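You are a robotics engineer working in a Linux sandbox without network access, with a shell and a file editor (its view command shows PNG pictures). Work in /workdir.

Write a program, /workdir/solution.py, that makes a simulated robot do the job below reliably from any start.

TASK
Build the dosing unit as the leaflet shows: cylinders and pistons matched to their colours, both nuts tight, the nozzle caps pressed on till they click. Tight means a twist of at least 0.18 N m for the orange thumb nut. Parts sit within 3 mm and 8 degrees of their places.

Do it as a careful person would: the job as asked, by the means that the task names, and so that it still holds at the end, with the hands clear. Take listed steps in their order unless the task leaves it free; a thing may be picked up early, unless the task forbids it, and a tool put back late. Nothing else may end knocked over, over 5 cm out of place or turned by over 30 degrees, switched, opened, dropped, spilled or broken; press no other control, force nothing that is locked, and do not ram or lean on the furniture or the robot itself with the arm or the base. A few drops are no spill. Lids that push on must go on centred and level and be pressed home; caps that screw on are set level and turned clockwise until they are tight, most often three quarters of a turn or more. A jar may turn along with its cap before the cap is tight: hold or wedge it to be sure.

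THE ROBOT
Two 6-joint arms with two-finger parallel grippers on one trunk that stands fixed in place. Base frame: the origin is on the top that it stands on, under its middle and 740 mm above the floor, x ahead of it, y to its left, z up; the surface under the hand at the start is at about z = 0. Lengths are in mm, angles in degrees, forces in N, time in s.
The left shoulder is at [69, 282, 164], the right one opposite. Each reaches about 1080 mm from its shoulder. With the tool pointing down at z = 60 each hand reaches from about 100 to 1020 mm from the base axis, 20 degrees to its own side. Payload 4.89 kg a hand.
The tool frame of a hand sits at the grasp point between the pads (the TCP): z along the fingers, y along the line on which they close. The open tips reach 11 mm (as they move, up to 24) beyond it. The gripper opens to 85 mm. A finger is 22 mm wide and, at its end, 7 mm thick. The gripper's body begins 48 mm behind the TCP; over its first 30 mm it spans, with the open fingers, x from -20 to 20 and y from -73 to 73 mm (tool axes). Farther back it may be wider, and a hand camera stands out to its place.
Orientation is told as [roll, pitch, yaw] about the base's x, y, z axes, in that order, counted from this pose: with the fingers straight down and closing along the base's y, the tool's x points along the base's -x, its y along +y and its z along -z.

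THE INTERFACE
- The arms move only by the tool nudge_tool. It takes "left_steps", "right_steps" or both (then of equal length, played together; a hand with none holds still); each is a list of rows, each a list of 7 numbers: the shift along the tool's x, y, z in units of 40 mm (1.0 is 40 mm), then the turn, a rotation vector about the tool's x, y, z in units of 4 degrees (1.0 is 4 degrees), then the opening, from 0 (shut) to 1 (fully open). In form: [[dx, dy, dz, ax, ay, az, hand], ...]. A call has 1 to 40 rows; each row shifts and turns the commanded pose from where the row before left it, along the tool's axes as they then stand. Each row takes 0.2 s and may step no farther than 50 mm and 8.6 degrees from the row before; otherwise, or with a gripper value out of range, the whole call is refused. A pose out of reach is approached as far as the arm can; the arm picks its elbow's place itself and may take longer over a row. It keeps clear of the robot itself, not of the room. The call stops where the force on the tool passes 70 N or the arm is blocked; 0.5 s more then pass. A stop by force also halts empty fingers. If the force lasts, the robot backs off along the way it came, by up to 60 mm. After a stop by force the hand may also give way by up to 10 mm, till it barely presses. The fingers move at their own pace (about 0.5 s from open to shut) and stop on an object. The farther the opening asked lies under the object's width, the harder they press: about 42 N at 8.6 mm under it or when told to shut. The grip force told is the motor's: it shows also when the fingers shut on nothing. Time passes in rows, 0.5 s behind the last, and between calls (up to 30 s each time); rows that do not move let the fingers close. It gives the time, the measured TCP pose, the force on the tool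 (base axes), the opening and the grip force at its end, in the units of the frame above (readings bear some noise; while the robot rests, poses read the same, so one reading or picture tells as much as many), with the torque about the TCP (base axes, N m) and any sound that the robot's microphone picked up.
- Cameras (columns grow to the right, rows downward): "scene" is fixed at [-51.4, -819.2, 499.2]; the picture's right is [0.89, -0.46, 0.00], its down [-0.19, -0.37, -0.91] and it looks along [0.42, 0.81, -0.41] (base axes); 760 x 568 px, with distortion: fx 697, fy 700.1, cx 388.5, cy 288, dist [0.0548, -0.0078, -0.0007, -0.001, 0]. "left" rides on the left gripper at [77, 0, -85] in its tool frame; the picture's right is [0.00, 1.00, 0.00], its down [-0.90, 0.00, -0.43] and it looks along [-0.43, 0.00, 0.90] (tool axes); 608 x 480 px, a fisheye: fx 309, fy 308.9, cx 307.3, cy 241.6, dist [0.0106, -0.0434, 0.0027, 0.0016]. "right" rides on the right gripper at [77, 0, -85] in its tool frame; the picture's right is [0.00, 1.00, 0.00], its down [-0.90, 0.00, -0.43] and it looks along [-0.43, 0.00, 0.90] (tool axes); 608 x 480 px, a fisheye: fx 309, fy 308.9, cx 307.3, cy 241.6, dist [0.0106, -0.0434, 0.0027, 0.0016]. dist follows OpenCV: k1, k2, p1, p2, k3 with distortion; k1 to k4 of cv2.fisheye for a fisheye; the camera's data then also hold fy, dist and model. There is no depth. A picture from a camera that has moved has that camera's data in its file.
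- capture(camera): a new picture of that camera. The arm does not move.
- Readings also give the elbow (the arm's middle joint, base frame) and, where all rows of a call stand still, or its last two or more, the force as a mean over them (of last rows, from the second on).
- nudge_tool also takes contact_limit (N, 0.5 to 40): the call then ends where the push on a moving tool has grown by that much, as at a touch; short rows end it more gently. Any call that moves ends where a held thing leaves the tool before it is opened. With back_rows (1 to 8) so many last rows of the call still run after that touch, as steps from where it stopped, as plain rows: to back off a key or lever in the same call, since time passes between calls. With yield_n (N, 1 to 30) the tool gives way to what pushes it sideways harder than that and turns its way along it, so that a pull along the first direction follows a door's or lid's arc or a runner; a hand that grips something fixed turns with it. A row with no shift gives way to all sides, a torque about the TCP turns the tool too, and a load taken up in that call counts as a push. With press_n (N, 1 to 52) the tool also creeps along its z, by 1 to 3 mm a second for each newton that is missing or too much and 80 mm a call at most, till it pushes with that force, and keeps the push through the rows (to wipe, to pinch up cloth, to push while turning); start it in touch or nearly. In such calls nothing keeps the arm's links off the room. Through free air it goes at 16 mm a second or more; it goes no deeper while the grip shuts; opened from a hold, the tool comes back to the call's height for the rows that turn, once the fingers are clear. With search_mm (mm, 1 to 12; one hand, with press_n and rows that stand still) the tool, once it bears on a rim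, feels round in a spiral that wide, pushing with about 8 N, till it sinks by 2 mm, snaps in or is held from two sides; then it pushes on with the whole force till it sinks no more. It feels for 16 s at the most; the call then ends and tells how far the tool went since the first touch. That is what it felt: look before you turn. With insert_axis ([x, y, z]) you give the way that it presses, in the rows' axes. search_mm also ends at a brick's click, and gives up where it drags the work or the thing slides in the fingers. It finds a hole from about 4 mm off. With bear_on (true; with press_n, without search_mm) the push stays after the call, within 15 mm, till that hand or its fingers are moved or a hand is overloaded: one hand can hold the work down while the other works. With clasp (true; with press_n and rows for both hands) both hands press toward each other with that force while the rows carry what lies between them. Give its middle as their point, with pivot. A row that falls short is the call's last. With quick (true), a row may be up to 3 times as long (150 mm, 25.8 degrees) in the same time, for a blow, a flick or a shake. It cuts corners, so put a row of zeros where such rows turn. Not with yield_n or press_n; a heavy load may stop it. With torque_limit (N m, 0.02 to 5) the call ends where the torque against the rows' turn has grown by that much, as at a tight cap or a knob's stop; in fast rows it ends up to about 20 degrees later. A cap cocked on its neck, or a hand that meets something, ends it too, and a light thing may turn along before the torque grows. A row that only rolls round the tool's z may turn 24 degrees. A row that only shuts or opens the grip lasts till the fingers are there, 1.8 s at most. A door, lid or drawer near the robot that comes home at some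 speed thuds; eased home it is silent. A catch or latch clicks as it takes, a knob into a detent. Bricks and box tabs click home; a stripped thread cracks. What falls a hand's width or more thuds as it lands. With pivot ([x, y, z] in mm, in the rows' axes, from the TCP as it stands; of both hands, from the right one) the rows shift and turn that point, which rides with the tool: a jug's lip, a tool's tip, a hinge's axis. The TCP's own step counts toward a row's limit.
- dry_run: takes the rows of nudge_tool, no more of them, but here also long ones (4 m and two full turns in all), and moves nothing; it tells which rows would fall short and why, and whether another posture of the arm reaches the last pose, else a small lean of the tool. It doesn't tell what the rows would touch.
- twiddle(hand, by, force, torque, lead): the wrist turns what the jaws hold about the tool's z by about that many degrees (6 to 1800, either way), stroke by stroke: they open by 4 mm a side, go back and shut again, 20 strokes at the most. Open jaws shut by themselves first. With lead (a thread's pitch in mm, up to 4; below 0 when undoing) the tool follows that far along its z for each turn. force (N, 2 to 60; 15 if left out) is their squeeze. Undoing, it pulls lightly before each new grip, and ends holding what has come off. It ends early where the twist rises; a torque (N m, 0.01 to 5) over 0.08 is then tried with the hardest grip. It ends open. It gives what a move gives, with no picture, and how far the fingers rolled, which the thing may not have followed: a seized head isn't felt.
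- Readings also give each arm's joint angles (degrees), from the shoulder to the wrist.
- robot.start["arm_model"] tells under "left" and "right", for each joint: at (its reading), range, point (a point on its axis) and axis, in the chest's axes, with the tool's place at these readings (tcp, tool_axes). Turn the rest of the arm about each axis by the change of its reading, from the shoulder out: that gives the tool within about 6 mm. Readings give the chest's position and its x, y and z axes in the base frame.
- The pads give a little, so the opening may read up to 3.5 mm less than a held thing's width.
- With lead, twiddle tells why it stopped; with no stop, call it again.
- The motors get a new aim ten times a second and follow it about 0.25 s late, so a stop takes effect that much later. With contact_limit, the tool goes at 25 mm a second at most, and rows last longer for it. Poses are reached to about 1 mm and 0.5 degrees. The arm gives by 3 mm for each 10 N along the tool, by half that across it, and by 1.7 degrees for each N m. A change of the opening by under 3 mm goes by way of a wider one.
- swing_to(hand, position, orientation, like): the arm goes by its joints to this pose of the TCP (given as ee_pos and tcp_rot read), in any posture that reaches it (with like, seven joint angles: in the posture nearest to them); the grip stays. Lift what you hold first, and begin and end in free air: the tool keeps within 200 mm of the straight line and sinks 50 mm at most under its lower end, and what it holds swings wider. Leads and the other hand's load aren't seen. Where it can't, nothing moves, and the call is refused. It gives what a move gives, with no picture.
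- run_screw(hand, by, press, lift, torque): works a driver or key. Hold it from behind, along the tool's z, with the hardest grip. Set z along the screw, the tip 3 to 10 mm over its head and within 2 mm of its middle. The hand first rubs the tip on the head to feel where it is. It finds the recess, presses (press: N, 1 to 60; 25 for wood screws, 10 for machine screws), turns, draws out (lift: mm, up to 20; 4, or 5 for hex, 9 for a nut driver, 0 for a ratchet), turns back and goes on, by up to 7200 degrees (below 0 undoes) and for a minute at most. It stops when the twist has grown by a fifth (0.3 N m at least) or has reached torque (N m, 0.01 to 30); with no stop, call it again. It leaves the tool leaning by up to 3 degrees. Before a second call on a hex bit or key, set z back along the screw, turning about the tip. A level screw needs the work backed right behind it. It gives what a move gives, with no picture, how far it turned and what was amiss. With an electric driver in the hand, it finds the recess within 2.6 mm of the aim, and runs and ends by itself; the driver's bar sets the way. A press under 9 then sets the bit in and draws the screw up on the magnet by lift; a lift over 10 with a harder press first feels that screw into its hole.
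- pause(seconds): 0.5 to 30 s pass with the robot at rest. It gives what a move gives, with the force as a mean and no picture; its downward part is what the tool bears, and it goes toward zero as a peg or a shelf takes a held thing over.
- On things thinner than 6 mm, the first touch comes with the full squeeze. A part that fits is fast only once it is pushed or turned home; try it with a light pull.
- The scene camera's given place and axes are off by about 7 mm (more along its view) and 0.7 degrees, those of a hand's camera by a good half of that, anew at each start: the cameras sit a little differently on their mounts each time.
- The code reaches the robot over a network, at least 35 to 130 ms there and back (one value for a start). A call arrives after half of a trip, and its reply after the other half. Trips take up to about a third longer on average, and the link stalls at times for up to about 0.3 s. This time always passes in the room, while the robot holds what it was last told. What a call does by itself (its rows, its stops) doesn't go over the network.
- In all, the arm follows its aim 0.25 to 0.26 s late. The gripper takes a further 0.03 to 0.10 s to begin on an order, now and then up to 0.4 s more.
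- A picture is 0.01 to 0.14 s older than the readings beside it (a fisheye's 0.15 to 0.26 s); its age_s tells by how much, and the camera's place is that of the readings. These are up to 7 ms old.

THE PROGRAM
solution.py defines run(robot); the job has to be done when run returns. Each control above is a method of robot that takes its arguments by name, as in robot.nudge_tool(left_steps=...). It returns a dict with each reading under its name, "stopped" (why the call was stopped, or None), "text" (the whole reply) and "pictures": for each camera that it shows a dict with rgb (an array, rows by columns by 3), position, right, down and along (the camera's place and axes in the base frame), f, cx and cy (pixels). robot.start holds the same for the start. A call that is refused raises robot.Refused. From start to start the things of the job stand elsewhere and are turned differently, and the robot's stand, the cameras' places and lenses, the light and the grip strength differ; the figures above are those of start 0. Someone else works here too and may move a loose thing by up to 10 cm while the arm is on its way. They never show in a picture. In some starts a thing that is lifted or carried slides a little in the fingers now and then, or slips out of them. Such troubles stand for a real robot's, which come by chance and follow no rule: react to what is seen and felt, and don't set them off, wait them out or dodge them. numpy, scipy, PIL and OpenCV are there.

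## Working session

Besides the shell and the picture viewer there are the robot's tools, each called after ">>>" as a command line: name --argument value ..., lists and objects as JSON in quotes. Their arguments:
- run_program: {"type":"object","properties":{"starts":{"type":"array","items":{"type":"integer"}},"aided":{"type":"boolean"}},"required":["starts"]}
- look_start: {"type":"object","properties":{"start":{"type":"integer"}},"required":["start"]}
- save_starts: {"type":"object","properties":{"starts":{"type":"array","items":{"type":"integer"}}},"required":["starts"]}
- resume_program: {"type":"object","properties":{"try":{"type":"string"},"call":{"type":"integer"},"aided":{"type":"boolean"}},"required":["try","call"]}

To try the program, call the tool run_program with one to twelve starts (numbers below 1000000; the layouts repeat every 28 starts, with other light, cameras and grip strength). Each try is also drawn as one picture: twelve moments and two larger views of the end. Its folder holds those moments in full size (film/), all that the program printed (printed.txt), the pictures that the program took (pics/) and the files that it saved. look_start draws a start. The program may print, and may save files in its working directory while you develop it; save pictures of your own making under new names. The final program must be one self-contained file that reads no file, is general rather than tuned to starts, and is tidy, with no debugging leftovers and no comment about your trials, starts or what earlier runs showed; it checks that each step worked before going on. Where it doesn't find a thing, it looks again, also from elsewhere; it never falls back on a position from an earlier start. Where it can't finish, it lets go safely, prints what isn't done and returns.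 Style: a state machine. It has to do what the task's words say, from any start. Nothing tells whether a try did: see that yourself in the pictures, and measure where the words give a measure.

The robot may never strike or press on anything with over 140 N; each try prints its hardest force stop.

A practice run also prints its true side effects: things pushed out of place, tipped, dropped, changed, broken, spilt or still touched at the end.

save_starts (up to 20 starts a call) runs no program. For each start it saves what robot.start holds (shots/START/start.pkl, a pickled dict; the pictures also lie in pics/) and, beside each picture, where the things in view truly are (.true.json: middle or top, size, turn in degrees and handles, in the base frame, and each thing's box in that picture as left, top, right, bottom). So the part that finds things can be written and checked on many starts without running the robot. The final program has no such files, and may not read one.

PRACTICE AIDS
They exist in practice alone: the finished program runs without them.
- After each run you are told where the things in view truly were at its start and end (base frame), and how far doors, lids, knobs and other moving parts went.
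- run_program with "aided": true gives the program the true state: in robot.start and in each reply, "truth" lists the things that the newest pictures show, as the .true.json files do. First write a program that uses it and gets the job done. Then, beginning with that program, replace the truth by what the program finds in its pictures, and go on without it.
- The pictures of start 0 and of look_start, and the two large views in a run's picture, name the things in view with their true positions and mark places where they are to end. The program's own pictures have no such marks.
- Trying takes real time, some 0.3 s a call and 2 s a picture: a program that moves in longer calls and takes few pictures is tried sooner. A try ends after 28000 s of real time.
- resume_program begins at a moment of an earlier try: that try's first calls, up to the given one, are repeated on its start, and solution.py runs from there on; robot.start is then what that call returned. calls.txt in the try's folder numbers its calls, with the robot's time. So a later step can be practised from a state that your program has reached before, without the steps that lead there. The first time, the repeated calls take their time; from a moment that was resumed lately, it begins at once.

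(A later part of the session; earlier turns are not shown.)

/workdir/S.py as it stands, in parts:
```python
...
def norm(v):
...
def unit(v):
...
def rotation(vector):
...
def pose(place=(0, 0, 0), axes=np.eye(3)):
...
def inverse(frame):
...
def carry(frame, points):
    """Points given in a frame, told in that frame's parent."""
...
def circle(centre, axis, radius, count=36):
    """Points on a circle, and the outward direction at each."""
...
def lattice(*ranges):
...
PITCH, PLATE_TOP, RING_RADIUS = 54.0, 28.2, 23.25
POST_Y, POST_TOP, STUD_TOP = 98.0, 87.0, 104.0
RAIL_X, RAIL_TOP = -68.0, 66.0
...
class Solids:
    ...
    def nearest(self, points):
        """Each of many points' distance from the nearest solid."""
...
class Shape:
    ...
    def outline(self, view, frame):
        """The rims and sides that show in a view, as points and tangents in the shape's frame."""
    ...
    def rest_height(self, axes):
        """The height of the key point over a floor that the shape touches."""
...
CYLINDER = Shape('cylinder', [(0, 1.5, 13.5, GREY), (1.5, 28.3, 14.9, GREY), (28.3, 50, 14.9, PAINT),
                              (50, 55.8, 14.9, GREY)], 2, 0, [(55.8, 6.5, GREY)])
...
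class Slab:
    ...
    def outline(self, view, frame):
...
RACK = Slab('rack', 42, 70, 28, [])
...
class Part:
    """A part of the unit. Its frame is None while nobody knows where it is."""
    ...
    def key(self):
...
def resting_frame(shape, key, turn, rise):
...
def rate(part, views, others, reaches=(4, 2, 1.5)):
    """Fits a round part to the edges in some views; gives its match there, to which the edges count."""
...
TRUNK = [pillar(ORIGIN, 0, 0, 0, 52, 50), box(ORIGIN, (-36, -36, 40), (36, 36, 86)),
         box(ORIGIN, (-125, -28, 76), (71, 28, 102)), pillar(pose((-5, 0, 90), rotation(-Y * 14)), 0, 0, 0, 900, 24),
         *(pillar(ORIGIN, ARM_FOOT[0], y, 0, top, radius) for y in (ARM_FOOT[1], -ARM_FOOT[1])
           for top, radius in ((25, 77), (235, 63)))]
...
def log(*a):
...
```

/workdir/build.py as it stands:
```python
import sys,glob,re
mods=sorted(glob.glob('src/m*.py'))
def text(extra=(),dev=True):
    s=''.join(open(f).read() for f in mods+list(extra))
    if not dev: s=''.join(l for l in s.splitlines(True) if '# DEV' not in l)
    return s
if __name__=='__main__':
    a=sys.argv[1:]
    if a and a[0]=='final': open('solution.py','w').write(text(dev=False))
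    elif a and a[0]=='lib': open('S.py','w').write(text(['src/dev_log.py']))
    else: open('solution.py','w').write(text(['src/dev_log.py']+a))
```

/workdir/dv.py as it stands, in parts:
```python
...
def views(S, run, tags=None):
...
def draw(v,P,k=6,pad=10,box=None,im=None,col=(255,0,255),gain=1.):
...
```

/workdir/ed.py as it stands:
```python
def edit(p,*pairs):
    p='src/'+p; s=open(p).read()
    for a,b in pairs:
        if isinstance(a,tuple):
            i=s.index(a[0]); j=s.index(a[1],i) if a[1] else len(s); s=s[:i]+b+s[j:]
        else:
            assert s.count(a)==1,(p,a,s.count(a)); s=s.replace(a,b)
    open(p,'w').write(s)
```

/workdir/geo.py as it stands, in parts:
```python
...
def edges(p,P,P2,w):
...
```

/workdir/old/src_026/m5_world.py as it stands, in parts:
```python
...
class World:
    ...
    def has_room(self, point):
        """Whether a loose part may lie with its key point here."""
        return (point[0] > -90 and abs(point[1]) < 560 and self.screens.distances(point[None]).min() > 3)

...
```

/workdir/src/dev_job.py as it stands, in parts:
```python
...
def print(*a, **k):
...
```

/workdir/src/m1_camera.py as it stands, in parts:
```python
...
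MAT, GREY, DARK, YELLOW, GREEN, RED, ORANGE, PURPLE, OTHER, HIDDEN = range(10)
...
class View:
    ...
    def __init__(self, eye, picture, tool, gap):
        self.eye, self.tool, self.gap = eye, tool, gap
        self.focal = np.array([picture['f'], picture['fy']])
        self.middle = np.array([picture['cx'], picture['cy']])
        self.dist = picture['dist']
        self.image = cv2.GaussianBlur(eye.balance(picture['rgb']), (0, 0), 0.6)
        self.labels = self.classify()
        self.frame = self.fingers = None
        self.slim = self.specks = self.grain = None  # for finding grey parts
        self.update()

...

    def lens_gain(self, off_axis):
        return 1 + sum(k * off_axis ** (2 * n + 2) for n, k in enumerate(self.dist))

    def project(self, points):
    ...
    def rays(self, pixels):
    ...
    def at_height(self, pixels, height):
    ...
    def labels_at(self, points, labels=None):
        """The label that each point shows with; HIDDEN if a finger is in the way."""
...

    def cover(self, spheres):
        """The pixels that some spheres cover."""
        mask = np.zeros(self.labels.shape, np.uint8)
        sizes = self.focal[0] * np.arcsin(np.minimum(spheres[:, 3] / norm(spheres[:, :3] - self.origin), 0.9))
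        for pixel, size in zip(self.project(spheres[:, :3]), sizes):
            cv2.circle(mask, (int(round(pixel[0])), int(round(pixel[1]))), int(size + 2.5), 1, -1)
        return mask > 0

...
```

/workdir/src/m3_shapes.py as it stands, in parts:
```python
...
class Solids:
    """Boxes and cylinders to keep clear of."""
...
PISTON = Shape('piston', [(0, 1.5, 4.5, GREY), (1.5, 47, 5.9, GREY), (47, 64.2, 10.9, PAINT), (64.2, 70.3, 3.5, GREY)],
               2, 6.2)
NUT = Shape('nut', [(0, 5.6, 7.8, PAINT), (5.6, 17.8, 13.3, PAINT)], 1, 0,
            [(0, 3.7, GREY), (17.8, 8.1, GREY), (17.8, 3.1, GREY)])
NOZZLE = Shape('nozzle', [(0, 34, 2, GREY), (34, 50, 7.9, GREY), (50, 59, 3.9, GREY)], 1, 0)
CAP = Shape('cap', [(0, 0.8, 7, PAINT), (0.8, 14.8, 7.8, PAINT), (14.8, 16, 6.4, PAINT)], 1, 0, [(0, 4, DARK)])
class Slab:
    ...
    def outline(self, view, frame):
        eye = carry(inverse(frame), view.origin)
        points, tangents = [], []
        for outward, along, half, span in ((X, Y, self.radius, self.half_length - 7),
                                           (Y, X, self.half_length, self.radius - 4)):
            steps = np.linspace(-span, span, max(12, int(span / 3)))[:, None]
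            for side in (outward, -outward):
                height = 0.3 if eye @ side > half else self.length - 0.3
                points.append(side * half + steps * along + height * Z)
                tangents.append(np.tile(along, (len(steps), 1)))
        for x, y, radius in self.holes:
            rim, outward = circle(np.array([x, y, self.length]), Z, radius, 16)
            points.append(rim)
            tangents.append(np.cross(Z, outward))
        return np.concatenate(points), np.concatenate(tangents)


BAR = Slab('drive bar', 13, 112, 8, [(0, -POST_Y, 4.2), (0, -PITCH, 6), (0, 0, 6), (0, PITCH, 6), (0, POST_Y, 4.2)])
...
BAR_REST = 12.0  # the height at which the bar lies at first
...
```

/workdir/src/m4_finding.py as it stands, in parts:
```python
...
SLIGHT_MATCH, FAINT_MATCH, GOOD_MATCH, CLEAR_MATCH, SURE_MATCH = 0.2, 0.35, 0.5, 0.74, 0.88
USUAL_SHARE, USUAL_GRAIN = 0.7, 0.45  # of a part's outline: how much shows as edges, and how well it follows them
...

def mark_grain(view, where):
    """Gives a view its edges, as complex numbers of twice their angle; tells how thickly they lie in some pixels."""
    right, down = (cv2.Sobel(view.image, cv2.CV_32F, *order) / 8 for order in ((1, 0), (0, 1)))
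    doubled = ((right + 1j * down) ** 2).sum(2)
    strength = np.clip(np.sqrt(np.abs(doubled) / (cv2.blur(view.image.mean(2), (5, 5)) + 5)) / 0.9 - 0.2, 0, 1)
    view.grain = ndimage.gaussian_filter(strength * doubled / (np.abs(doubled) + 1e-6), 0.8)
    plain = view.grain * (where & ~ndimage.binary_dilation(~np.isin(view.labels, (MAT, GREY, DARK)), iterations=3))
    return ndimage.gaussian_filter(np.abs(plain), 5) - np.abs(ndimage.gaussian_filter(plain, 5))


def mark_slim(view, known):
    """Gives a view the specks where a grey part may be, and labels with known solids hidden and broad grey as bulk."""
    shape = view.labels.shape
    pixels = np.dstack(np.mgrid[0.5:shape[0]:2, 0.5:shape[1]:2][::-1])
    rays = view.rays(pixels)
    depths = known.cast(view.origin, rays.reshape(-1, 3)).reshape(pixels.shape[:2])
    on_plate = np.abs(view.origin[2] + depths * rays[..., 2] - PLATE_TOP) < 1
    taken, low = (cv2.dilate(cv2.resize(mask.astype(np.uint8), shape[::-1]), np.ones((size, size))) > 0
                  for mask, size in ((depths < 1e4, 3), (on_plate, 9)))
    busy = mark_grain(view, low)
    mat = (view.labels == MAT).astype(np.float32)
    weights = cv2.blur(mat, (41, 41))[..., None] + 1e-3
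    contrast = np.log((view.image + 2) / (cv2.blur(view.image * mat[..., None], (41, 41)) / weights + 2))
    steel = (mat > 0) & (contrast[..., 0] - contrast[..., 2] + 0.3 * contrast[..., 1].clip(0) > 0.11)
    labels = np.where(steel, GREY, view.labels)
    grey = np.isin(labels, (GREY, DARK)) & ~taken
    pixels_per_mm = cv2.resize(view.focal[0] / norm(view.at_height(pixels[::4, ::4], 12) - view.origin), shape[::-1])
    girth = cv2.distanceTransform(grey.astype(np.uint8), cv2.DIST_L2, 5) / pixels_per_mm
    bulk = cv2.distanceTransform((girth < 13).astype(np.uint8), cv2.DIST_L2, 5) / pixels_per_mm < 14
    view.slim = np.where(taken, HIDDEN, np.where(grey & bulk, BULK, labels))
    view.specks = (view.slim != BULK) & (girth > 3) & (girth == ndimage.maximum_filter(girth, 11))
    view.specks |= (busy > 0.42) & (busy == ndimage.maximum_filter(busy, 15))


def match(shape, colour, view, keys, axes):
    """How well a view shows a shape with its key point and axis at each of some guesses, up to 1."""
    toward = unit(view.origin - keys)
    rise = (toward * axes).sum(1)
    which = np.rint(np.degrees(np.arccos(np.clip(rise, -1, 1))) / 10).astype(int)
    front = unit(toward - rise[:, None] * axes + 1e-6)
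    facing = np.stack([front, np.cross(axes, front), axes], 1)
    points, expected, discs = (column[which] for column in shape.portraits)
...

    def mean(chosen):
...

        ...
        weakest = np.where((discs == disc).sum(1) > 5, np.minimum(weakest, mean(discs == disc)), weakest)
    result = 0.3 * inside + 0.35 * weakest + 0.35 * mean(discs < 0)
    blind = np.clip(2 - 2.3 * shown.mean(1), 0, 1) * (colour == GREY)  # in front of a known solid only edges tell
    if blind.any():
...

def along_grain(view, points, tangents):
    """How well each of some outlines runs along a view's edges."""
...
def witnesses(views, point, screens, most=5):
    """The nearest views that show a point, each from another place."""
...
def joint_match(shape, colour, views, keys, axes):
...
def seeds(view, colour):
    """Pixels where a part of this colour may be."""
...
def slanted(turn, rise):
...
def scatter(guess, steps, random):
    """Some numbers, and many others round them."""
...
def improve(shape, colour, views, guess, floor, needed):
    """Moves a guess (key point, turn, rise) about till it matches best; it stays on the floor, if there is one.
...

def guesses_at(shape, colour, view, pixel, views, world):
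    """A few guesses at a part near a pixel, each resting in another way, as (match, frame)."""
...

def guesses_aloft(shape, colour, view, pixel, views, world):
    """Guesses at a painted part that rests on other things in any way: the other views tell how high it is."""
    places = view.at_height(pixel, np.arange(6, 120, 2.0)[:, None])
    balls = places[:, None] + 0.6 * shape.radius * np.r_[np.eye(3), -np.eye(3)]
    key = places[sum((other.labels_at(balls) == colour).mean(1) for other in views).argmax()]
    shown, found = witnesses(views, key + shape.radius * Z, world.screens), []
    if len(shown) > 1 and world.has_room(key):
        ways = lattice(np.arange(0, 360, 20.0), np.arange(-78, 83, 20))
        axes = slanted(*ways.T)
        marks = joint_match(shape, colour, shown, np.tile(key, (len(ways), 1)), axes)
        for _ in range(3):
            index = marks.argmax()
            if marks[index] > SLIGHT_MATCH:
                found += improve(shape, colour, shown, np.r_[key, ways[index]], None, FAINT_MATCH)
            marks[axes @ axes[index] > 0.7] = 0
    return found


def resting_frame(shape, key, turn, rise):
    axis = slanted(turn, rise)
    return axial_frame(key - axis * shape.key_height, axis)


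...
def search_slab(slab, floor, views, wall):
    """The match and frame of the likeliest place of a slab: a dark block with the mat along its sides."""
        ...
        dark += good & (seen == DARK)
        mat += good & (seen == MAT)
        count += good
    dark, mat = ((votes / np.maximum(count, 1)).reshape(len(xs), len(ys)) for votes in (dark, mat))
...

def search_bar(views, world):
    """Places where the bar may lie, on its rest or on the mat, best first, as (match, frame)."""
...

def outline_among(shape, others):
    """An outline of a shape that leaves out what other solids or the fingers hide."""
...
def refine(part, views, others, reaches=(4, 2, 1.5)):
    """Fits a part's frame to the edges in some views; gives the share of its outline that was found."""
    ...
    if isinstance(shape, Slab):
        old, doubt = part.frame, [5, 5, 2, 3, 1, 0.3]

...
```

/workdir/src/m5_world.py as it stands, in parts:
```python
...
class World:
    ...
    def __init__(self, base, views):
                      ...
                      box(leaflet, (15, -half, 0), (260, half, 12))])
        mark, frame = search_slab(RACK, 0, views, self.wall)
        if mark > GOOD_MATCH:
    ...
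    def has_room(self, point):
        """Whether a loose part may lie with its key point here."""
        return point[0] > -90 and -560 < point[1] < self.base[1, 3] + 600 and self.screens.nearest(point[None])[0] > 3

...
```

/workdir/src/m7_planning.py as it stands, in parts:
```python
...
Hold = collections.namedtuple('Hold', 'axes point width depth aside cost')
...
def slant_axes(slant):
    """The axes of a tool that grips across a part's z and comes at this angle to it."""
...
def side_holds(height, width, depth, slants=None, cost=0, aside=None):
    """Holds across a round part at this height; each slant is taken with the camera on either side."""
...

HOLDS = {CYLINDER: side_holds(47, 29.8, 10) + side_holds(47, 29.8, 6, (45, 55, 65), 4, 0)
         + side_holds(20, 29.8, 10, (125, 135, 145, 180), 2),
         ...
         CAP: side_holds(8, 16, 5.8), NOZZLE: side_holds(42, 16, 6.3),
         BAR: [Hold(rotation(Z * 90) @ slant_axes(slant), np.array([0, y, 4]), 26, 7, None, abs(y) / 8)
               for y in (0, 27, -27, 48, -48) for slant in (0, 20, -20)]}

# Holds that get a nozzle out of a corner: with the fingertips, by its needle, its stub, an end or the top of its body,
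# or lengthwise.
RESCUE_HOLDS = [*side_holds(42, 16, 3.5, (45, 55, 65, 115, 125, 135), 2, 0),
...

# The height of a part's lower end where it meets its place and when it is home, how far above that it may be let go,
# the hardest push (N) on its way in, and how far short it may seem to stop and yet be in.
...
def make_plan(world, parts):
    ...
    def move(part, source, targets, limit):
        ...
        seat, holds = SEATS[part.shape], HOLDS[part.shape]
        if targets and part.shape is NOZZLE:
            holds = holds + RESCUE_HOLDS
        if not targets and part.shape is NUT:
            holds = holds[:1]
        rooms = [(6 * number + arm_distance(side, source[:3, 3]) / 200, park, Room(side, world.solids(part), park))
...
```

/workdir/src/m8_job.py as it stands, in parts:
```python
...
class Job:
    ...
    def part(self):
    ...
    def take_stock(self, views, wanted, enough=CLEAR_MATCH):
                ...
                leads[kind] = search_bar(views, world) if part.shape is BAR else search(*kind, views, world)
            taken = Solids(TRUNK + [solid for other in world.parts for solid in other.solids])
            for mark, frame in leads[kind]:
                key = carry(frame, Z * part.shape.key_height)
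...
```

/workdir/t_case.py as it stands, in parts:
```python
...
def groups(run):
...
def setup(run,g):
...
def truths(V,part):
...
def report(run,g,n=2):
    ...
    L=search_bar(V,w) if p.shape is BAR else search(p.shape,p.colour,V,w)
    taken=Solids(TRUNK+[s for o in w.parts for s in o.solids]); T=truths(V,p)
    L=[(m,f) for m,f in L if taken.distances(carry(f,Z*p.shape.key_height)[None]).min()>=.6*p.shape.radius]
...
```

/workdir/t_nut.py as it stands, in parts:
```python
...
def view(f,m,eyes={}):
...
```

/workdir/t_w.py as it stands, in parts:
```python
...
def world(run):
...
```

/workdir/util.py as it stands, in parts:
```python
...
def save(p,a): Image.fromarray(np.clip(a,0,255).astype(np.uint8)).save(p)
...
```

View /workdir/v/p.png

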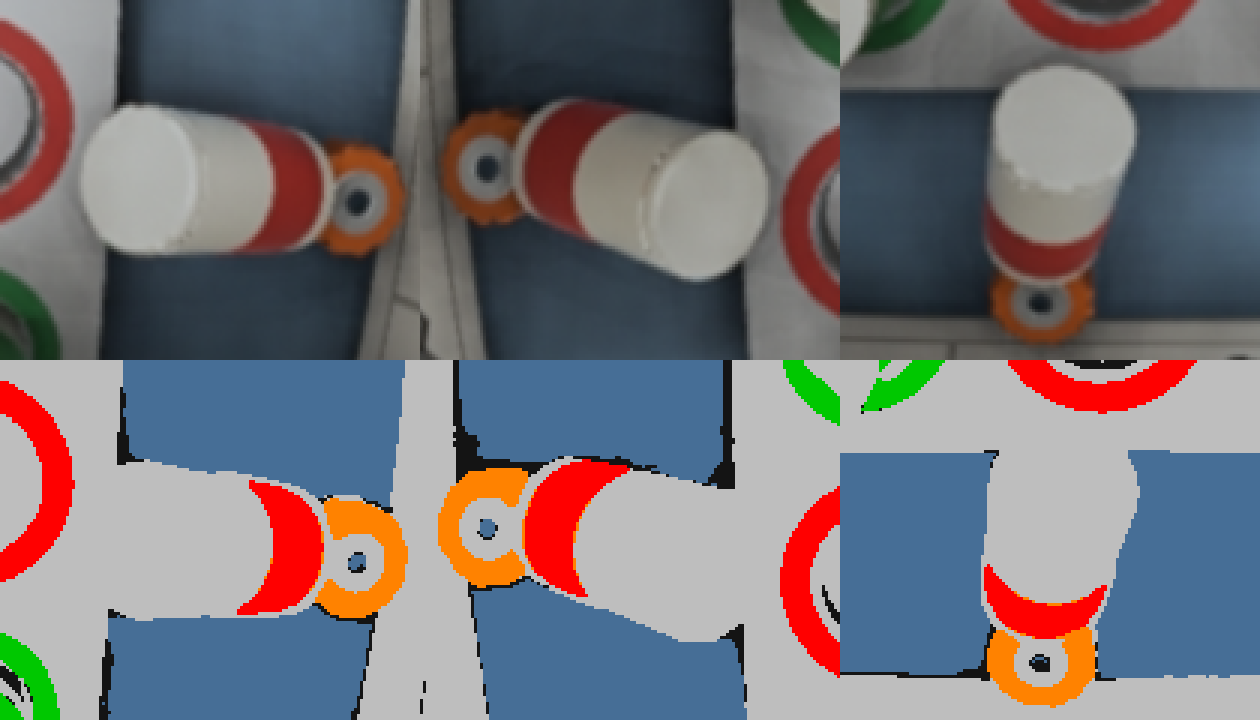

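```bash
cd /workdir; python3 - <<'E'
from ed import edit
edit('m5_world.py',("-560 < point[1] < self.base[1, 3] + 600","abs(point[1]) < 560"))
edit('m4_finding.py',(("def guesses_aloft(","def resting_frame"),'''def guesses_aloft(shape, colour, view, pixel, views, world):
    """Guesses at a painted part that rests on other things in any way: the other views tell how high it is."""
    places = view.at_height(pixel, np.arange(8, 120, 7.0)[:, None])
    votes = sum(other.labels_at(circle(places[:, None], Z, 3, 6)[0]) == colour for other in views).mean(1)
    places = places[votes > 0.6 * votes.max()]
    shown, found = witnesses(views, places[-1] + shape.radius * Z, world.screens, most=3), []
    ways = lattice(np.arange(len(places)), np.arange(0, 360, 20), np.arange(-78, 83, 20))
    axes, toward = slanted(*ways[:, 1:].T), -view.rays(pixel)
    keys = places[ways[:, 0]] - 0.8 * shape.radius * unit(toward - (axes @ toward)[:, None] * axes)
    free = (keys[:, 2] > shape.rest_height(axes) - 4) & (world.screens.nearest(keys) > 0.5 * shape.radius)
    if len(shown) > 1 and free.any():
        ways, keys, axes = ways[free], keys[free], axes[free]
        marks = joint_match(shape, colour, shown, keys, axes)
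        for _ in range(3):
            index = marks.argmax()
            if marks[index] > FAINT_MATCH:
                found += improve(shape, colour, shown, np.r_[keys[index], ways[index, 1:]], None, FAINT_MATCH)
            marks[axes @ axes[index] > 0.7] = 0
    return [(mark, frame) for mark, frame in found if world.has_room(carry(frame, Z * shape.key_height))]


'''))
E
python3 build.py lib; timeout 550 python3 t_case.py 3099:464:486 3097 3102:360 3095:217 3104:127 2>&1 | tail -20; grep 'lead red piston' runs/026_start3095/log.txt | sed -n '2,6p'
```

```text
3099 464 n10 nozzle 14s | 0.95 [385. 474.   8.] tilt 90 err 2.4/90 | 0.56 [386. 471.   8.] tilt 90 err 4.8/90
3099 486 n10 nozzle 14s | 0.95 [386. 474.   8.] tilt 90 err 2.4/90 | 0.58 [378. 474.   8.] tilt 90 err 8.0/90
3097 98 n3 red cylinder 3s | 0.37 [443. -70.  20.] tilt 46 err 16.3/127 | 0.26 [ 428. -233.   28.] tilt 0 err 166.3/127
3097 105 n10 red cylinder 9s | 0.12 [362. -66.  56.] tilt 0 err 73.1/127 | 0.08 [358. -62.  56.] tilt 0 err 76.8/127
3097 127 n10 red cylinder 10s | 0.24 [383. -61.  56.] tilt 0 err 54.8/127 | 0.22 [354. -60.  56.] tilt 0 err 80.7/127
3097 149 n10 red cylinder 9s | 0.22 [ 421. -223.   15.] tilt 90 err 157.3/127 | 0.08 [357. -64.  56.] tilt 0 err 77.5/127
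3102 358 n3 nut 1s | 0.81 [383.  40.   9.] tilt 180 err 2.2/170 | 0.65 [383.  40.   9.] tilt 0 err 2.2/170
3095 217 n3 red piston 2s | 0.53 [328. -22.  38.] tilt 84 err 37.9/84 | 0.53 [339.  15.  38.] tilt 84 err 1.2/84
3104 127 n3 yellow cylinder 1s | 0.89 [472. -38.  15.] tilt 90 err 0.4/90
   lead red piston 0.53 [333.63  -3.01  39.97] [0.37 0.92 0.11]
   lead red piston 0.51 [334.16  -5.15  39.97] [ 0.81 -0.58  0.11]
   lead red piston 0.5 [333.83  -2.79  39.97] [0.43 0.9  0.11]
   lead red piston 0.5 [334.07  -4.42  39.97] [-0.25 -0.96  0.11]
   lead red piston 0.48 [334.2   -3.36  39.97] [0.25 0.96 0.11]
```

```bash
cd /workdir; python3 - <<'E'
from ed import edit
edit('m1_camera.py',("        self.slim = self.specks = self.grain = None  # for finding grey parts\n","        self.slim = self.specks = None  # for finding grey parts\n"),
("    def lens_gain(self, off_axis):",'''    @functools.cached_property
    def grain(self):
        """The picture's edges, as complex numbers of twice their angle."""
        right, down = (cv2.Sobel(self.image, cv2.CV_32F, *order) / 8 for order in ((1, 0), (0, 1)))
        doubled = ((right + 1j * down) ** 2).sum(2)
        strength = np.clip(np.sqrt(np.abs(doubled) / (cv2.blur(self.image.mean(2), (5, 5)) + 5)) / 0.9 - 0.2, 0, 1)
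        return ndimage.gaussian_filter(strength * doubled / (np.abs(doubled) + 1e-6), 0.8)

    def lens_gain(self, off_axis):'''))
edit('m4_finding.py',(("def mark_grain(","    plain = view.grain"),'''def bustle(view, where):
    """How thickly edges that run in different ways lie in some pixels of a view."""
'''),("    busy = mark_grain(view, low)\n","    busy = bustle(view, low)\n"),
(("    result = 0.3 * inside + 0.35 * weakest","def along_grain"),'''    outside, edges = mean(discs < 0), np.zeros(len(keys))
    blind = np.clip(2 - 2.3 * shown.mean(1), 0, 1) * (colour == GREY)  # in front of a known solid only edges tell
    some = (blind > 0) | ((colour != GREY) & (weakest > 0.3) & (outside < 0.7))
    if some.any():
        points, tangents = (column[which[some]] @ facing[some] for column in shape.sketches)
        edges[some] = np.minimum(along_grain(view, keys[some, None] + points, tangents) / USUAL_GRAIN, 1.1)
    if colour != GREY:
        outside += np.clip(1 - outside / 0.7, 0, 1) * edges
    return (1 - blind) * (0.3 * inside + 0.35 * weakest + 0.35 * outside) + blind * edges


'''))
E
python3 build.py lib; cat > /tmp/a.py <<'E'
from t_case import *
S.log=lambda *a:None
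run='026_start3097'; g=groups(run)[0]; w,p,V=setup(run,g); x=truths(V,p)[0]
ax=rotation(Z*x['yaw'])@rotation(X*x['tilt'])@Z; print(ax)
for turn in range(-60,30,15):
  for rise in (-37,-50):
    ax=slanted(turn,rise); key=x['centre']+ax*11.2
    print(turn,rise,[match(CYLINDER,RED,v,key[None],ax[None]).round(2)[0] for v in V])
v=V[0]
for px in seeds(v,RED):
    if norm(px-v.project(key))<50: print([(round(m,2),carry(f,Z*39).round(),f[:3,2]) for m,f in guesses_aloft(CYLINDER,RED,v,px,V,w)])
E
python3 - < /tmp/a.py | sed 's/np.float64//g;s/array//g'; timeout 550 python3 t_case.py 3095:217 3104:127
```

```text
[-0.72  0.35 -0.6 ]
-60 -37 [(0.13), (0.2), (0.12)]
-60 -50 [(0.15), (0.12), (0.12)]
-45 -37 [(0.31), (0.34), (0.18)]
-45 -50 [(0.37), (0.29), (0.17)]
-30 -37 [(0.59), (0.59), (0.42)]
-30 -50 [(0.72), (0.62), (0.42)]
-15 -37 [(0.89), (0.89), (0.78)]
-15 -50 [(0.88), (0.8), (0.86)]
0 -37 [(0.79), (0.75), (0.68)]
0 -50 [(0.75), (0.87), (0.76)]
15 -37 [(0.59), (0.37), (0.28)]
15 -50 [(0.33), (0.63), (0.23)]
[((0.78), ([439., -69.,  23.]), ([ 0.79, -0.12, -0.6 ])), ((0.7), ([434., -68.,  24.]), ([-0.6 ,  0.08,  0.8 ])), ((0.42), ([455., -71.,  19.]), ([-0.75,  0.28, -0.59]))]
3095 217 n3 red piston 1s | 0.86 [340.  15.  38.] tilt 84 err 1.1/84 | 0.60 [329. -22.  38.] tilt 84 err 37.8/84
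3104 127 n3 yellow cylinder 2s | 0.89 [472. -38.  15.] tilt 90 err 0.4/90 | 0.11 [435. -92.  59.] tilt 16 err 79.3/90
```

```bash
cd /workdir; cat > /tmp/a.py <<'E'
from t_case import *
S.VERBOSE=True
run='026_start3097'; g=groups(run)[0]; w,p,V,L=report(run,g)
lead=Part(CYLINDER,RED,resting_frame(CYLINDER,np.array([439,-69,23.]),-9,-37)); print(rate(lead,V,w.screens))
save('v/p.png',np.hstack([cv2.resize(dv.draw(v,carry(lead.frame,CYLINDER.outline(v,lead.frame)[0]),k=4),(420,360)) for v in V]))
E
python3 - < /tmp/a.py | sed 's/np.float64//g;s/array//g' | tail -12
```

```text
      rate red cylinder 0.52 0.38 [ 419.45 -220.11   40.48] [ 0.51 -0.79  0.35]
      rate red cylinder 0.5 0.3 [444.37 -71.13  14.9 ] [-0.98 -0.18  0.  ]
      rate red cylinder 0.49 0.34 [449.49 -70.53  14.9 ] [-0.96  0.27  0.  ]
      rate red cylinder 0.5 0.32 [368.8  -61.52  44.85] [ 0. -0. -1.]
      rate red cylinder 0.47 0.41 [ 434.56 -244.8    14.9 ] [ 0.48 -0.88  0.  ]
      rate red cylinder 0.51 0.29 [ 412.58 -201.01   55.24] [ 0.57 -0.82  0.02]
      rate red cylinder 0.47 0.29 [370.27 -64.82  67.35] [0. 0. 1.]
      rate red cylinder 0.45 0.26 [365.05 -52.86  67.35] [0. 0. 1.]
      rate red cylinder 0.49 0.33 [378.9  -48.26  67.35] [ 0. -0.  1.]
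3097 98 n3 red cylinder 4s | 0.29 [439. -69.  25.] tilt 44 err 10.2/127 | 0.26 [ 428. -233.   28.] tilt 0 err 166.3/127
      rate red cylinder 0.79 0.77 [438.61 -68.73  22.95] [ 0.79 -0.14 -0.6 ]
0.8638417096219932
```

View /workdir/v/p.png

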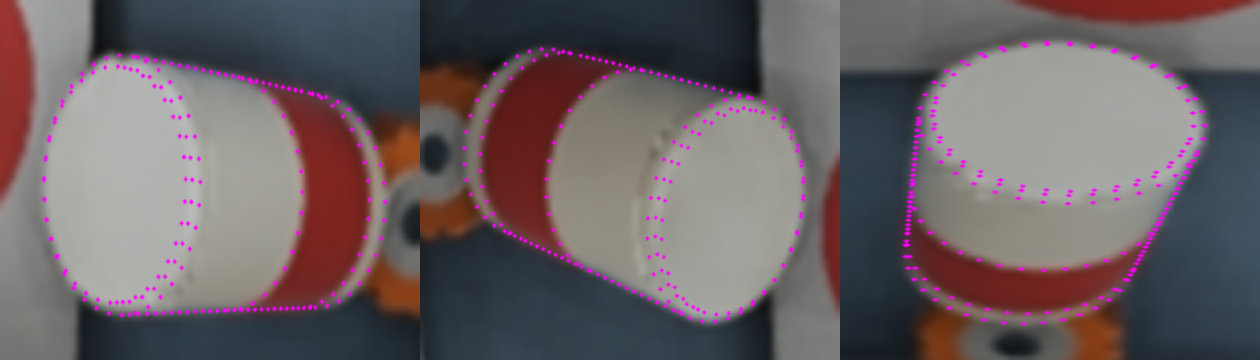

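```bash
cd /workdir; cat > /tmp/a.py <<'E'
from t_case import *
for n in ('guesses_aloft','guesses_at'):
    def wrap(f,n=n):
        def g(shape,colour,v,px,*a):
            r=f(shape,colour,v,px,*a)
            if norm(px-v.project([439,-69,23]))<40: print(n,px.round(),[(round(float(m),2),carry(f,Z*39).round().tolist(),f[:3,2].round(1).tolist()) for m,f in r])
            return r
        return g
    setattr(S,n,wrap(getattr(S,n)))
run='026_start3097'; g=groups(run)[0]; w,p,V,L=report(run,g)
E
python3 - < /tmp/a.py | tail -12; sed -n '/^def search(/,/^def search_slab/p' src/m4_finding.py
```

```text
guesses_at [420. 175.] [(0.6, [444.0, -68.0, 15.0], [0.9, -0.3, 0.0]), (0.56, [445.0, -72.0, 15.0], [-1.0, -0.2, 0.0]), (0.53, [448.0, -70.0, 15.0], [-0.9, 0.3, 0.0])]
guesses_aloft [420. 175.] [(0.78, [439.0, -69.0, 23.0], [0.8, -0.1, -0.6]), (0.7, [434.0, -68.0, 24.0], [-0.6, 0.1, 0.8]), (0.42, [455.0, -71.0, 19.0], [-0.8, 0.3, -0.6])]
guesses_at [184. 138.] [(0.57, [455.0, -72.0, 39.0], [0.0, 0.0, 1.0]), (0.58, [450.0, -71.0, 15.0], [1.0, -0.2, 0.0]), (0.53, [450.0, -72.0, 15.0], [-1.0, 0.2, 0.0]), (0.46, [470.0, -71.0, 17.0], [0.0, -0.0, -1.0])]
guesses_aloft [184. 138.] [(0.79, [436.0, -68.0, 27.0], [0.8, -0.1, -0.6]), (0.67, [433.0, -67.0, 30.0], [-0.6, 0.1, 0.8]), (0.42, [458.0, -73.0, 20.0], [-0.5, 0.1, -0.9])]
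guesses_at [283. 264.] [(0.58, [455.0, -72.0, 39.0], [0.0, -0.0, 1.0]), (0.57, [451.0, -70.0, 15.0], [1.0, -0.3, 0.0]), (0.53, [450.0, -71.0, 15.0], [-1.0, 0.3, 0.0])]
guesses_aloft [283. 264.] [(0.77, [438.0, -68.0, 20.0], [0.7, -0.1, -0.7]), (0.65, [430.0, -68.0, 38.0], [-0.6, 0.1, 0.8]), (0.44, [449.0, -70.0, 25.0], [0.9, -0.3, 0.4])]
3097 98 n3 red cylinder 4s | 0.29 [439. -69.  25.] tilt 44 err 10.2/127 | 0.26 [ 428. -233.   28.] tilt 0 err 166.3/127
def search(shape, colour, views, world):
    """All places where the views show such a part, best first, as (match, frame); the edges count toward the match."""
    guesses, found = [], []
    if colour == GREY:
        for view in views:
            mark_slim(view, world.known())
    for view in views:
        for pixel in seeds(view, colour):
            ray = view.rays(pixel)
            beside = [mark * is_steady(shape, lead.rise) for mark, lead in guesses
                      if norm(np.cross(lead.key - view.origin, ray)) < shape.radius + 2]
            if ray[2] > -0.45 or np.count_nonzero(beside) > 7 or max(beside, default=0) > SURE_MATCH:
                continue
            if world.has_room(view.at_height(pixel, shape.radius)) or shape.length > 30:
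                fresh = guesses_at(shape, colour, view, pixel, views, world)
                if colour != GREY and max(beside + [mark for mark, _ in fresh], default=0) < CLEAR_MATCH:
                    fresh += guesses_aloft(shape, colour, view, pixel, views, world)
                guesses += [(mark, Part(shape, colour, frame)) for mark, frame in fresh if mark > GOOD_MATCH]
    for _, lead in sorted(guesses, key=lambda guess: -guess[0]):
        if len(found) < 30 and all(norm(lead.frame[:3, 3] - frame[:3, 3]) > 4 for _, frame in found):
            shown = witnesses(views, lead.summit, world.screens)
            found += [(rate(lead, shown, world.screens), lead.frame)] if shown else []
    return sorted(found, key=lambda lead: -lead[0])


def search_slab(slab, floor, views, wall):
```

```bash
cd /workdir; cat > /tmp/a.py <<'E'
from t_case import *
S.VERBOSE=True
run='026_start3097'; g=groups(run)[0]; w,p,V,L=report(run,g)
print([(round(float(m),2),carry(f,Z*39).round().tolist()) for m,f in L[:4]])
E
python3 - < /tmp/a.py | (head -8; tail -2)
```

```text
      rate red cylinder 0.78 0.77 [438.59 -68.73  23.01] [ 0.79 -0.14 -0.6 ]
      rate red cylinder 0.73 0.47 [437.38 -68.24  21.31] [ 0.71 -0.11 -0.7 ]
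      rate red cylinder 0.68 0.43 [436.14 -67.74  19.35] [-0.56  0.06  0.82]
      rate red cylinder 0.65 0.45 [435.99 -68.2   24.41] [-0.7   0.12  0.7 ]
      rate red cylinder 0.61 0.38 [431.58 -67.13  33.06] [-0.68  0.14  0.72]
      rate red cylinder 0.59 0.36 [ 427.72 -233.25   39.15] [0. 0. 1.]
      rate red cylinder 0.5 0.38 [442.31 -68.56  14.9 ] [ 0.95 -0.31  0.  ]
      rate red cylinder 0.54 0.26 [449.89 -70.71  14.9 ] [ 0.98 -0.21  0.  ]
```

```bash
cd /workdir; python3 - <<'E'
from ed import edit
edit('m8_job.py',("            taken = Solids(TRUNK + [solid for other in world.parts for solid in other.solids])\n",
"            alike = [other for other in world.parts if other.colour == part.colour or not part.painted]\n            taken = Solids(TRUNK + [solid for other in alike for solid in other.solids])\n"))
edit('m7_planning.py',(("# Holds that get a nozzle out of a corner","# The height of a part's lower end"),'''# Holds that get a part out of a corner: lengthwise, by an end or a thin stem, or with the fingertips.
RESCUE_HOLDS = {
    CYLINDER: end_holds(27.9, 55.8, 6) + spread_holds((3, 15, 28, 56), 29.8, 6, (0, 60, 90, 120)),
    PISTON: end_holds(35.2, 70.3, 3) + spread_holds((6, 20, 33), 11.8, 4, (60, 90, 120, 180))
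    + spread_holds((44, 67), 21.8, 5, [90]),
    NUT: end_holds(8.9, 17.8, 4) + spread_holds((1, 22), 28, 5, [90]),
    CAP: end_holds(8, 16, 4) + spread_holds((0, 16), 16, 4, [90])
    + side_holds(8, 16, 3, (35, 55, 125, 145), 2, 0),
    NOZZLE: [*side_holds(42, 16, 3.5, (45, 55, 65, 115, 125, 135), 2, 0),
             *side_holds(21, 4, 5.5, [90], 4), *side_holds(18, 4, 5.5, (75, 105), 4),
             *side_holds(14, 4, 5.5, (45, 60, 120, 135), 5), *side_holds(7, 4, 5.5, (75, 90, 105), 7),
             *side_holds(63.5, 7.8, 6.3, (75, 90), 6), *side_holds(65, 7.8, 6.3, [105], 7),
             *spread_holds((29, 33, 37, 52), 16, 6.3, [90], 2), *spread_holds((29, 33, 37, 52), 16, 2.3, [90], 10),
             *end_holds(42, 16, -4.6)],
    BAR: bar_holds((14, 62, 81, 95, 108), 2.5)}

'''),
("HOLDS = {CYLINDER: side_holds(47, 29.8, 10)",'''def spread_holds(heights, width, depth, slants, cost=4):
    return [hold for height in heights for hold in side_holds(height, width, depth, slants, cost)]


def end_holds(height, width, depth):
    """Holds from face to face of a lying part, with this height between the faces."""
    return [Hold(np.transpose([-Y * sign, Z * sign, -X]), Z * height, width, depth, aside, 10)
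            for sign in (1, -1) for aside in (0, 5, -5)]


def bar_holds(distances, depth):
    """Holds across the bar at these distances from its middle."""
    return [Hold(rotation(Z * 90) @ slant_axes(slant), np.array([0, y, 4]), 26, depth, None, abs(y) / 8)
            for y in sorted({*distances, *(-y for y in distances)}, key=abs) for slant in (0, 20, -20)]


HOLDS = {CYLINDER: side_holds(47, 29.8, 10)'''),
(("         BAR: [Hold(rotation(Z * 90)","\n# Holds that get"),"         BAR: bar_holds((0, 27, 48), 7)}\n"),
("""        if targets and part.shape is NOZZLE:
            holds = holds + RESCUE_HOLDS
        if not targets and part.shape is NUT:
""","""        if targets:
            holds = holds + RESCUE_HOLDS[part.shape] * (source is part.frame or part.shape is NOZZLE)
        elif part.shape is NUT:
"""))
edit('m3_shapes.py',("""        eye = carry(inverse(frame), view.origin)
        points, tangents = [], []
        for outward, along, half, span in""","""        eye = carry(inverse(frame), view.origin)
        near, far = (self.length - 0.3, 0.3) if eye[2] > 0 else (0.3, self.length - 0.3)
        points, tangents = [], []
        for outward, along, half, span in"""),("height = 0.3 if eye @ side > half else self.length - 0.3","height = far if eye @ side > half else near"),
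("circle(np.array([x, y, self.length]), Z, radius, 16)","circle(np.array([x, y, near]), Z, radius, 16)"))
edit('m4_finding.py',(("def search_bar(","def outline_among"),'''def bar_contrast(views, middles, axes):
    """How much darker the views are inside the bar's outline than beyond it, up to 1, for each of some guesses."""
    spine = middles[:, None] + np.linspace(-1, 1, 24)[:, None] * (BAR.half_length - 5) * axes[:, None, :, 1]
    ends, marks = spine[:, [0, -1]], []
    for view in views:
        out = unit(np.cross(axes[:, None, :, 1], spine - view.origin))
        half = (np.abs(out @ axes) @ [BAR.radius, 0, BAR.key_height])[..., None]
        inner, outer = ([spine + side * (half + more) * out for side in (1, -1)] for more in (-3, 3))
        sides = view.contrast(np.hstack(inner), np.hstack(outer))
        tips = view.contrast(ends, ends + 11 * unit(ends - middles[:, None]))
        marks.append(0.8 * sides.mean(1) + 0.2 * tips.mean(1))
    return np.mean(marks, axis=0)


def perch_bar(frame, views):
    """Moves and tips a guess at the bar's frame about till it stands out best in some views."""
    random, guess = np.random.default_rng(0), np.zeros(6)
    for spread in np.geomspace(8, 0.4, 24):
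        trials = scatter(guess, spread * np.array([0.6, 1, 1, 0.5, 2, 0.4]), random)
        axes = frame[:3, :3] @ Rotation.from_euler('yxz', trials[:, [4, 3, 5]], degrees=True).as_matrix()
        middles = carry(frame, trials[:, :3] + Z * BAR.key_height)
        best = (bar_contrast(views, middles, axes) - 0.0005 * norm(trials[:, 3:5])).argmax()
        guess = trials[best]
    return pose(middles[best] - BAR.key_height * axes[best, :, 2], axes[best])


def search_bar(views, world):
    """Places where the bar may lie, on its rest, the mat or the unit, best first, as (match, frame)."""
    found = []
    for floor in (BAR_REST, 0, PLATE_TOP, (PLATE_TOP + RAIL_TOP) / 2, RAIL_TOP, POST_TOP):
        if floor > BAR_REST and max(mark for mark, _ in found) > SURE_MATCH:
            break
        mark, frame = search_slab(BAR, floor, views, world.wall)
        shown = witnesses(views, carry(frame, Z * BAR.length), world.screens) or views[:3]
        for frame in [frame] + [perch_bar(frame, shown)] * (len(views) > 1):
            lead = Part(BAR, DARK, frame)
            share = refine(lead, shown, world.screens)
            contrast = bar_contrast(shown, lead.key[None], lead.frame[None, :3, :3])[0]
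            log('      bar lead', floor, round(mark, 2), round(contrast, 2), round(share, 2), lead.key, lead.rise)  # DEV
            found.append((contrast + share - USUAL_SHARE, lead.frame))
    return sorted(found, key=lambda lead: -lead[0])


'''))
edit('m1_camera.py',("    def cover(self, spheres):",'''    def contrast(self, points, others):
        """How much darker each point shows than its like among some others, up to 1."""
        pixels = np.rint(self.project(np.array([points, others]))).astype(int)
        columns, rows = np.moveaxis(pixels.clip(0, np.array(self.labels.shape[::-1]) - 1), -1, 0)
        shades = np.log(self.image[rows, columns].max(-1) + 10)
        return np.tanh(3 * (shades[1] - shades[0])) * (self.labels[rows, columns] != HIDDEN).all(0)

    def cover(self, spheres):'''))
s=open('t_case.py').read().replace("for o in w.parts for s in o.solids","for o in w.parts if o.colour==p.colour or not p.painted for s in o.solids").replace("    S.log=lambda *a:None\n    for a","    if not os.environ.get('V'): S.log=lambda *a:None\n    for a")
open('t_case.py','w').write(s)
E
python3 build.py lib; V=1 timeout 550 python3 t_case.py 3097:98 3094:272:326 3105:258 3107:309 | grep -v rate
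```

```text
3097 98 n3 red cylinder 4s | 0.86 [430. -67.  30.] tilt 127 err 0.8/127 | 0.50 [429. -67.  29.] tilt 134 err 0.6/127
      bar lead 12.0 0.57 0.58 0.63 [385.97  60.73  22.9 ] 87.6
      bar lead 12.0 0.57 0.83 0.34 [386.89  67.    38.13] 81.5
      bar lead 0 0.58 0.29 0.88 [382.78  18.94   4.58] 89.7
      bar lead 0 0.58 0.82 0.41 [385.4   45.69  31.9 ] 74.2
      bar lead 28.2 0.58 0.79 0.82 [386.04  56.27  32.45] 89.7
      bar lead 28.2 0.58 0.83 0.38 [386.87  62.99  32.54] 77.5
3094 272 n3 drive bar 4s | 0.92 [386.  56.  32.] tilt 0 err 0.5/0 | 0.53 [385.  46.  32.] tilt 16 err 10.3/0
      bar lead 12.0 0.53 0.05 0.56 [ 425.13 -154.91   15.98] 90.0
      bar lead 12.0 0.53 0.29 0.66 [ 434.96 -169.61   11.02] 67.8
      bar lead 0 0.49 -0.01 0.38 [ 426.77 -155.16    5.84] 89.7
      bar lead 0 0.49 0.3 0.65 [ 434.93 -172.99    8.89] 76.8
      bar lead 28.2 0.89 0.0 0.0 [-40.  216.   32.2] 90.0
      bar lead 28.2 0.89 0.0 0.0 [-40.  216.   32.2] 90.0
      bar lead 47.1 0.66 0.0 0.0 [-28.  225.   51.1] 90.0
      bar lead 47.1 0.66 0.0 0.0 [-28.  225.   51.1] 90.0
      bar lead 66.0 0.86 0.1 0.49 [704.86 382.91  64.01] 88.7
      bar lead 66.0 0.86 0.21 0.52 [691.14 381.21  59.22] 83.8
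      bar lead 87.0 0.66 0.0 0.0 [  2. 204.  91.] 90.0
      bar lead 87.0 0.66 0.0 0.0 [  2. 204.  91.] 90.0
3094 322 n10 drive bar 9s | 0.25 [ 435. -170.   11.] tilt 22 err 231.8/0 | 0.25 [ 435. -173.    9.] tilt 13 err 235.3/0Traceback (most recent call last):
  File "/workdir/t_case.py", line 52, in <module>
    if not cs or any(g[0][1]['call']<=int(c)<=g[-1][1]['call'] for c in cs): report(run,g)
                                                                             ~~~~~~^^^^^^^
  File "/workdir/t_case.py", line 37, in report
    w,p,V=setup(run,g); t=time.time()
          ~~~~~^^^^^^^
  File "/workdir/t_case.py", line 17, in setup
    w,m=t_r.state(run,g[0][1]['call'])
        ~~~~~~~~~^^^^^^^^^^^^^^^^^^^^^
  File "/workdir/t_r.py", line 7, in state
    job,w,V=t_w.world(run); w.mat.views=None
            ~~~~~~~~~^^^^^
  File "/workdir/t_w.py", line 8, in world
    w=job.world=World(found[0],V); w.parts=parts_of_unit(*found); job.take_stock(V,w.parts)
                                                                  ~~~~~~~~~~~~~~^^^^^^^^^^^
  File "/workdir/S.py", line 1913, in take_stock
    leads[kind] = search_bar(views, world) if part.shape is BAR else search(*kind, views, world)
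                                                                     ~~~~~~^^^^^^^^^^^^^^^^^^^^^
  File "/workdir/S.py", line 956, in search
    fresh += guesses_aloft(shape, colour, view, pixel, views, world)
             ~~~~~~~~~~~~~^^^^^^^^^^^^^^^^^^^^^^^^^^^^^^^^^^^^^^^^^^
  File "/workdir/S.py", line 919, in guesses_aloft
    shown, found = witnesses(views, places[-1] + shape.radius * Z, world.screens, most=3), []
                                    ~~~~~~^^^^
IndexError: index -1 is out of bounds for axis 0 with size 0
```

```bash
cd /workdir; python3 - <<'E'
from ed import edit
edit('m4_finding.py',("    places = places[votes > 0.6 * votes.max()]","    places = places[votes >= 0.6 * votes.max()]"),
("        old, doubt = part.frame, [5, 5, 2, 3, 1, 0.3]","        old, doubt = part.frame, [5, 5, 2, 3, 1, 0.3] if rise > 89 else [8, 12, 8, 3, 5, 2 * len(views)]"),
("""def search_slab(slab, floor, views, wall):
    \"\"\"The match and frame of the likeliest place of a slab: a dark block with the mat along its sides.\"\"\"
    xs, ys = np.arange(-40, wall - 40, 3.0), np.arange(-600, 600, 3.0)
""","""def search_slab(slab, floor, views, world):
    \"\"\"The match and frame of the likeliest place of a slab: a dark block with the mat or the unit along its sides.\"\"\"
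    aloft = floor >= PLATE_TOP
    xs, ys = np.arange(-40, world.wall - 40, 3.0), np.arange(-600, 600, 3.0)
    if aloft:
        xs, ys = world.base[0, 3] + np.arange(-220, 160, 3.0), world.base[1, 3] + np.arange(-260, 260, 3.0)
"""),
("        mat += good & (seen == MAT)\n","        mat += good & (seen != DARK if aloft else seen == MAT)\n"),
("search_slab(BAR, floor, views, world.wall)","search_slab(BAR, floor, views, world)"),
("            share = refine(lead, shown, world.screens)\n            contrast","            share = refine(lead, shown, world.screens, (8, 4, 2, 1.5))\n            contrast"))
edit('m5_world.py',("search_slab(RACK, 0, views, self.wall)","search_slab(RACK, 0, views, self)"))
E
python3 build.py lib; V=1 timeout 550 python3 t_case.py 3094:272:326 3105:258:270 3107:309 | grep -v rate
```

```text
      bar lead 12.0 0.57 0.59 0.64 [385.81  60.2   23.81] 87.8
      bar lead 12.0 0.57 0.83 0.44 [386.86  65.09  35.13] 83.1
      bar lead 0 0.58 0.25 0.71 [382.98  19.14   4.65] 89.7
      bar lead 0 0.58 0.81 0.41 [385.35  45.86  33.34] 77.9
      bar lead 28.2 0.75 0.79 0.82 [386.03  56.25  32.49] 89.7
      bar lead 28.2 0.75 0.8 0.49 [386.48  61.65  34.48] 77.6
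3094 272 n3 drive bar 3s | 0.91 [386.  56.  32.] tilt 0 err 0.6/0 | 0.58 [386.  62.  34.] tilt 12 err 6.2/0
      bar lead 12.0 0.53 0.07 0.51 [ 426.75 -156.32   15.4 ] 89.8
      bar lead 12.0 0.53 0.28 0.68 [ 435.72 -175.9     1.97] 78.2
      bar lead 0 0.49 0.14 0.48 [ 427.96 -164.77    5.68] 88.2
      bar lead 0 0.49 0.27 0.66 [ 435.82 -176.35    1.56] 82.0
      bar lead 28.2 0.71 0.66 0.76 [385.58  56.23  31.42] 89.6
      bar lead 28.2 0.71 0.66 0.78 [385.47  56.27  31.68] 84.9
      bar lead 47.1 0.71 0.35 0.37 [379.15  52.08  51.93] 89.1
      bar lead 47.1 0.71 0.66 0.78 [385.47  56.23  31.68] 85.0
      bar lead 66.0 0.64 0.45 0.43 [380.76  48.42  66.77] 88.8
      bar lead 66.0 0.64 0.66 0.78 [385.48  56.24  31.67] 84.9
      bar lead 87.0 0.46 0.03 0.2 [ 375.39 -201.73   92.14] 89.0
      bar lead 87.0 0.46 0.24 0.31 [ 378.54 -190.06  123.93] 89.0
3094 322 n10 drive bar 7s | 0.74 [385.  56.  32.] tilt 5 err 0.7/0 | 0.74 [385.  56.  32.] tilt 5 err 0.7/0
      bar lead 12.0 0.52 0.22 0.54 [ 427.02 -166.79   15.29] 89.9
      bar lead 12.0 0.52 0.24 0.63 [ 436.37 -167.56   -0.47] 68.7
      bar lead 0 0.49 -0.03 0.49 [ 383.82 -172.96    1.71] 89.5
      bar lead 0 0.49 0.09 0.53 [ 369.07 -186.54   -3.19] 81.3
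      bar lead 28.2 0.67 0.27 0.43 [380.53  45.01  34.32] 88.3
      bar lead 28.2 0.67 0.42 0.4 [376.31  40.81  49.2 ] 81.8
      bar lead 47.1 0.71 0.66 0.56 [370.91  38.37  56.16] 82.5
      bar lead 47.1 0.71 0.85 0.89 [365.64  38.29  69.59] 89.1
3105 254 n10 drive bar 4s | 1.04 [366.  38.  70.] tilt 1 err 0.6/0 | 0.52 [371.  38.  56.] tilt 7 err 14.7/0
      bar lead 12.0 0.56 -0.37 0.56 [ 483.24 -137.16   11.36] 89.7
      bar lead 12.0 0.56 -0.33 0.46 [ 481.44 -138.95   14.51] 32.5
      bar lead 0 0.55 -0.38 0.59 [ 484.3  -136.69    9.54] 89.9
      bar lead 0 0.55 -0.32 0.5 [ 480.45 -144.95   16.28] 36.9
      bar lead 28.2 0.75 0.72 0.37 [ 343.72 -106.13   30.28] 88.7
      bar lead 28.2 0.75 0.73 0.38 [ 343.71 -105.82   29.96] 88.4
      bar lead 47.1 0.73 0.69 0.31 [348.03 -97.74  46.51] 88.6
      bar lead 47.1 0.73 0.69 0.46 [345.4  -98.85  36.3 ] 75.4
      bar lead 66.0 0.63 0.43 0.26 [350.46 -84.63  67.9 ] 89.6
      bar lead 66.0 0.63 0.72 0.4 [346.79 -97.91  45.3 ] 73.5
      bar lead 87.0 0.6 0.27 0.25 [ 336.19 -181.61   86.59] 88.9
      bar lead 87.0 0.6 0.37 0.22 [ 329.78 -181.12   79.65] 77.7
3107 305 n3 drive bar 5s | 0.44 [345. -99.  36.] tilt 15 err 6.1/123 | 0.42 [347. -98.  45.] tilt 17 err 6.5/123
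```

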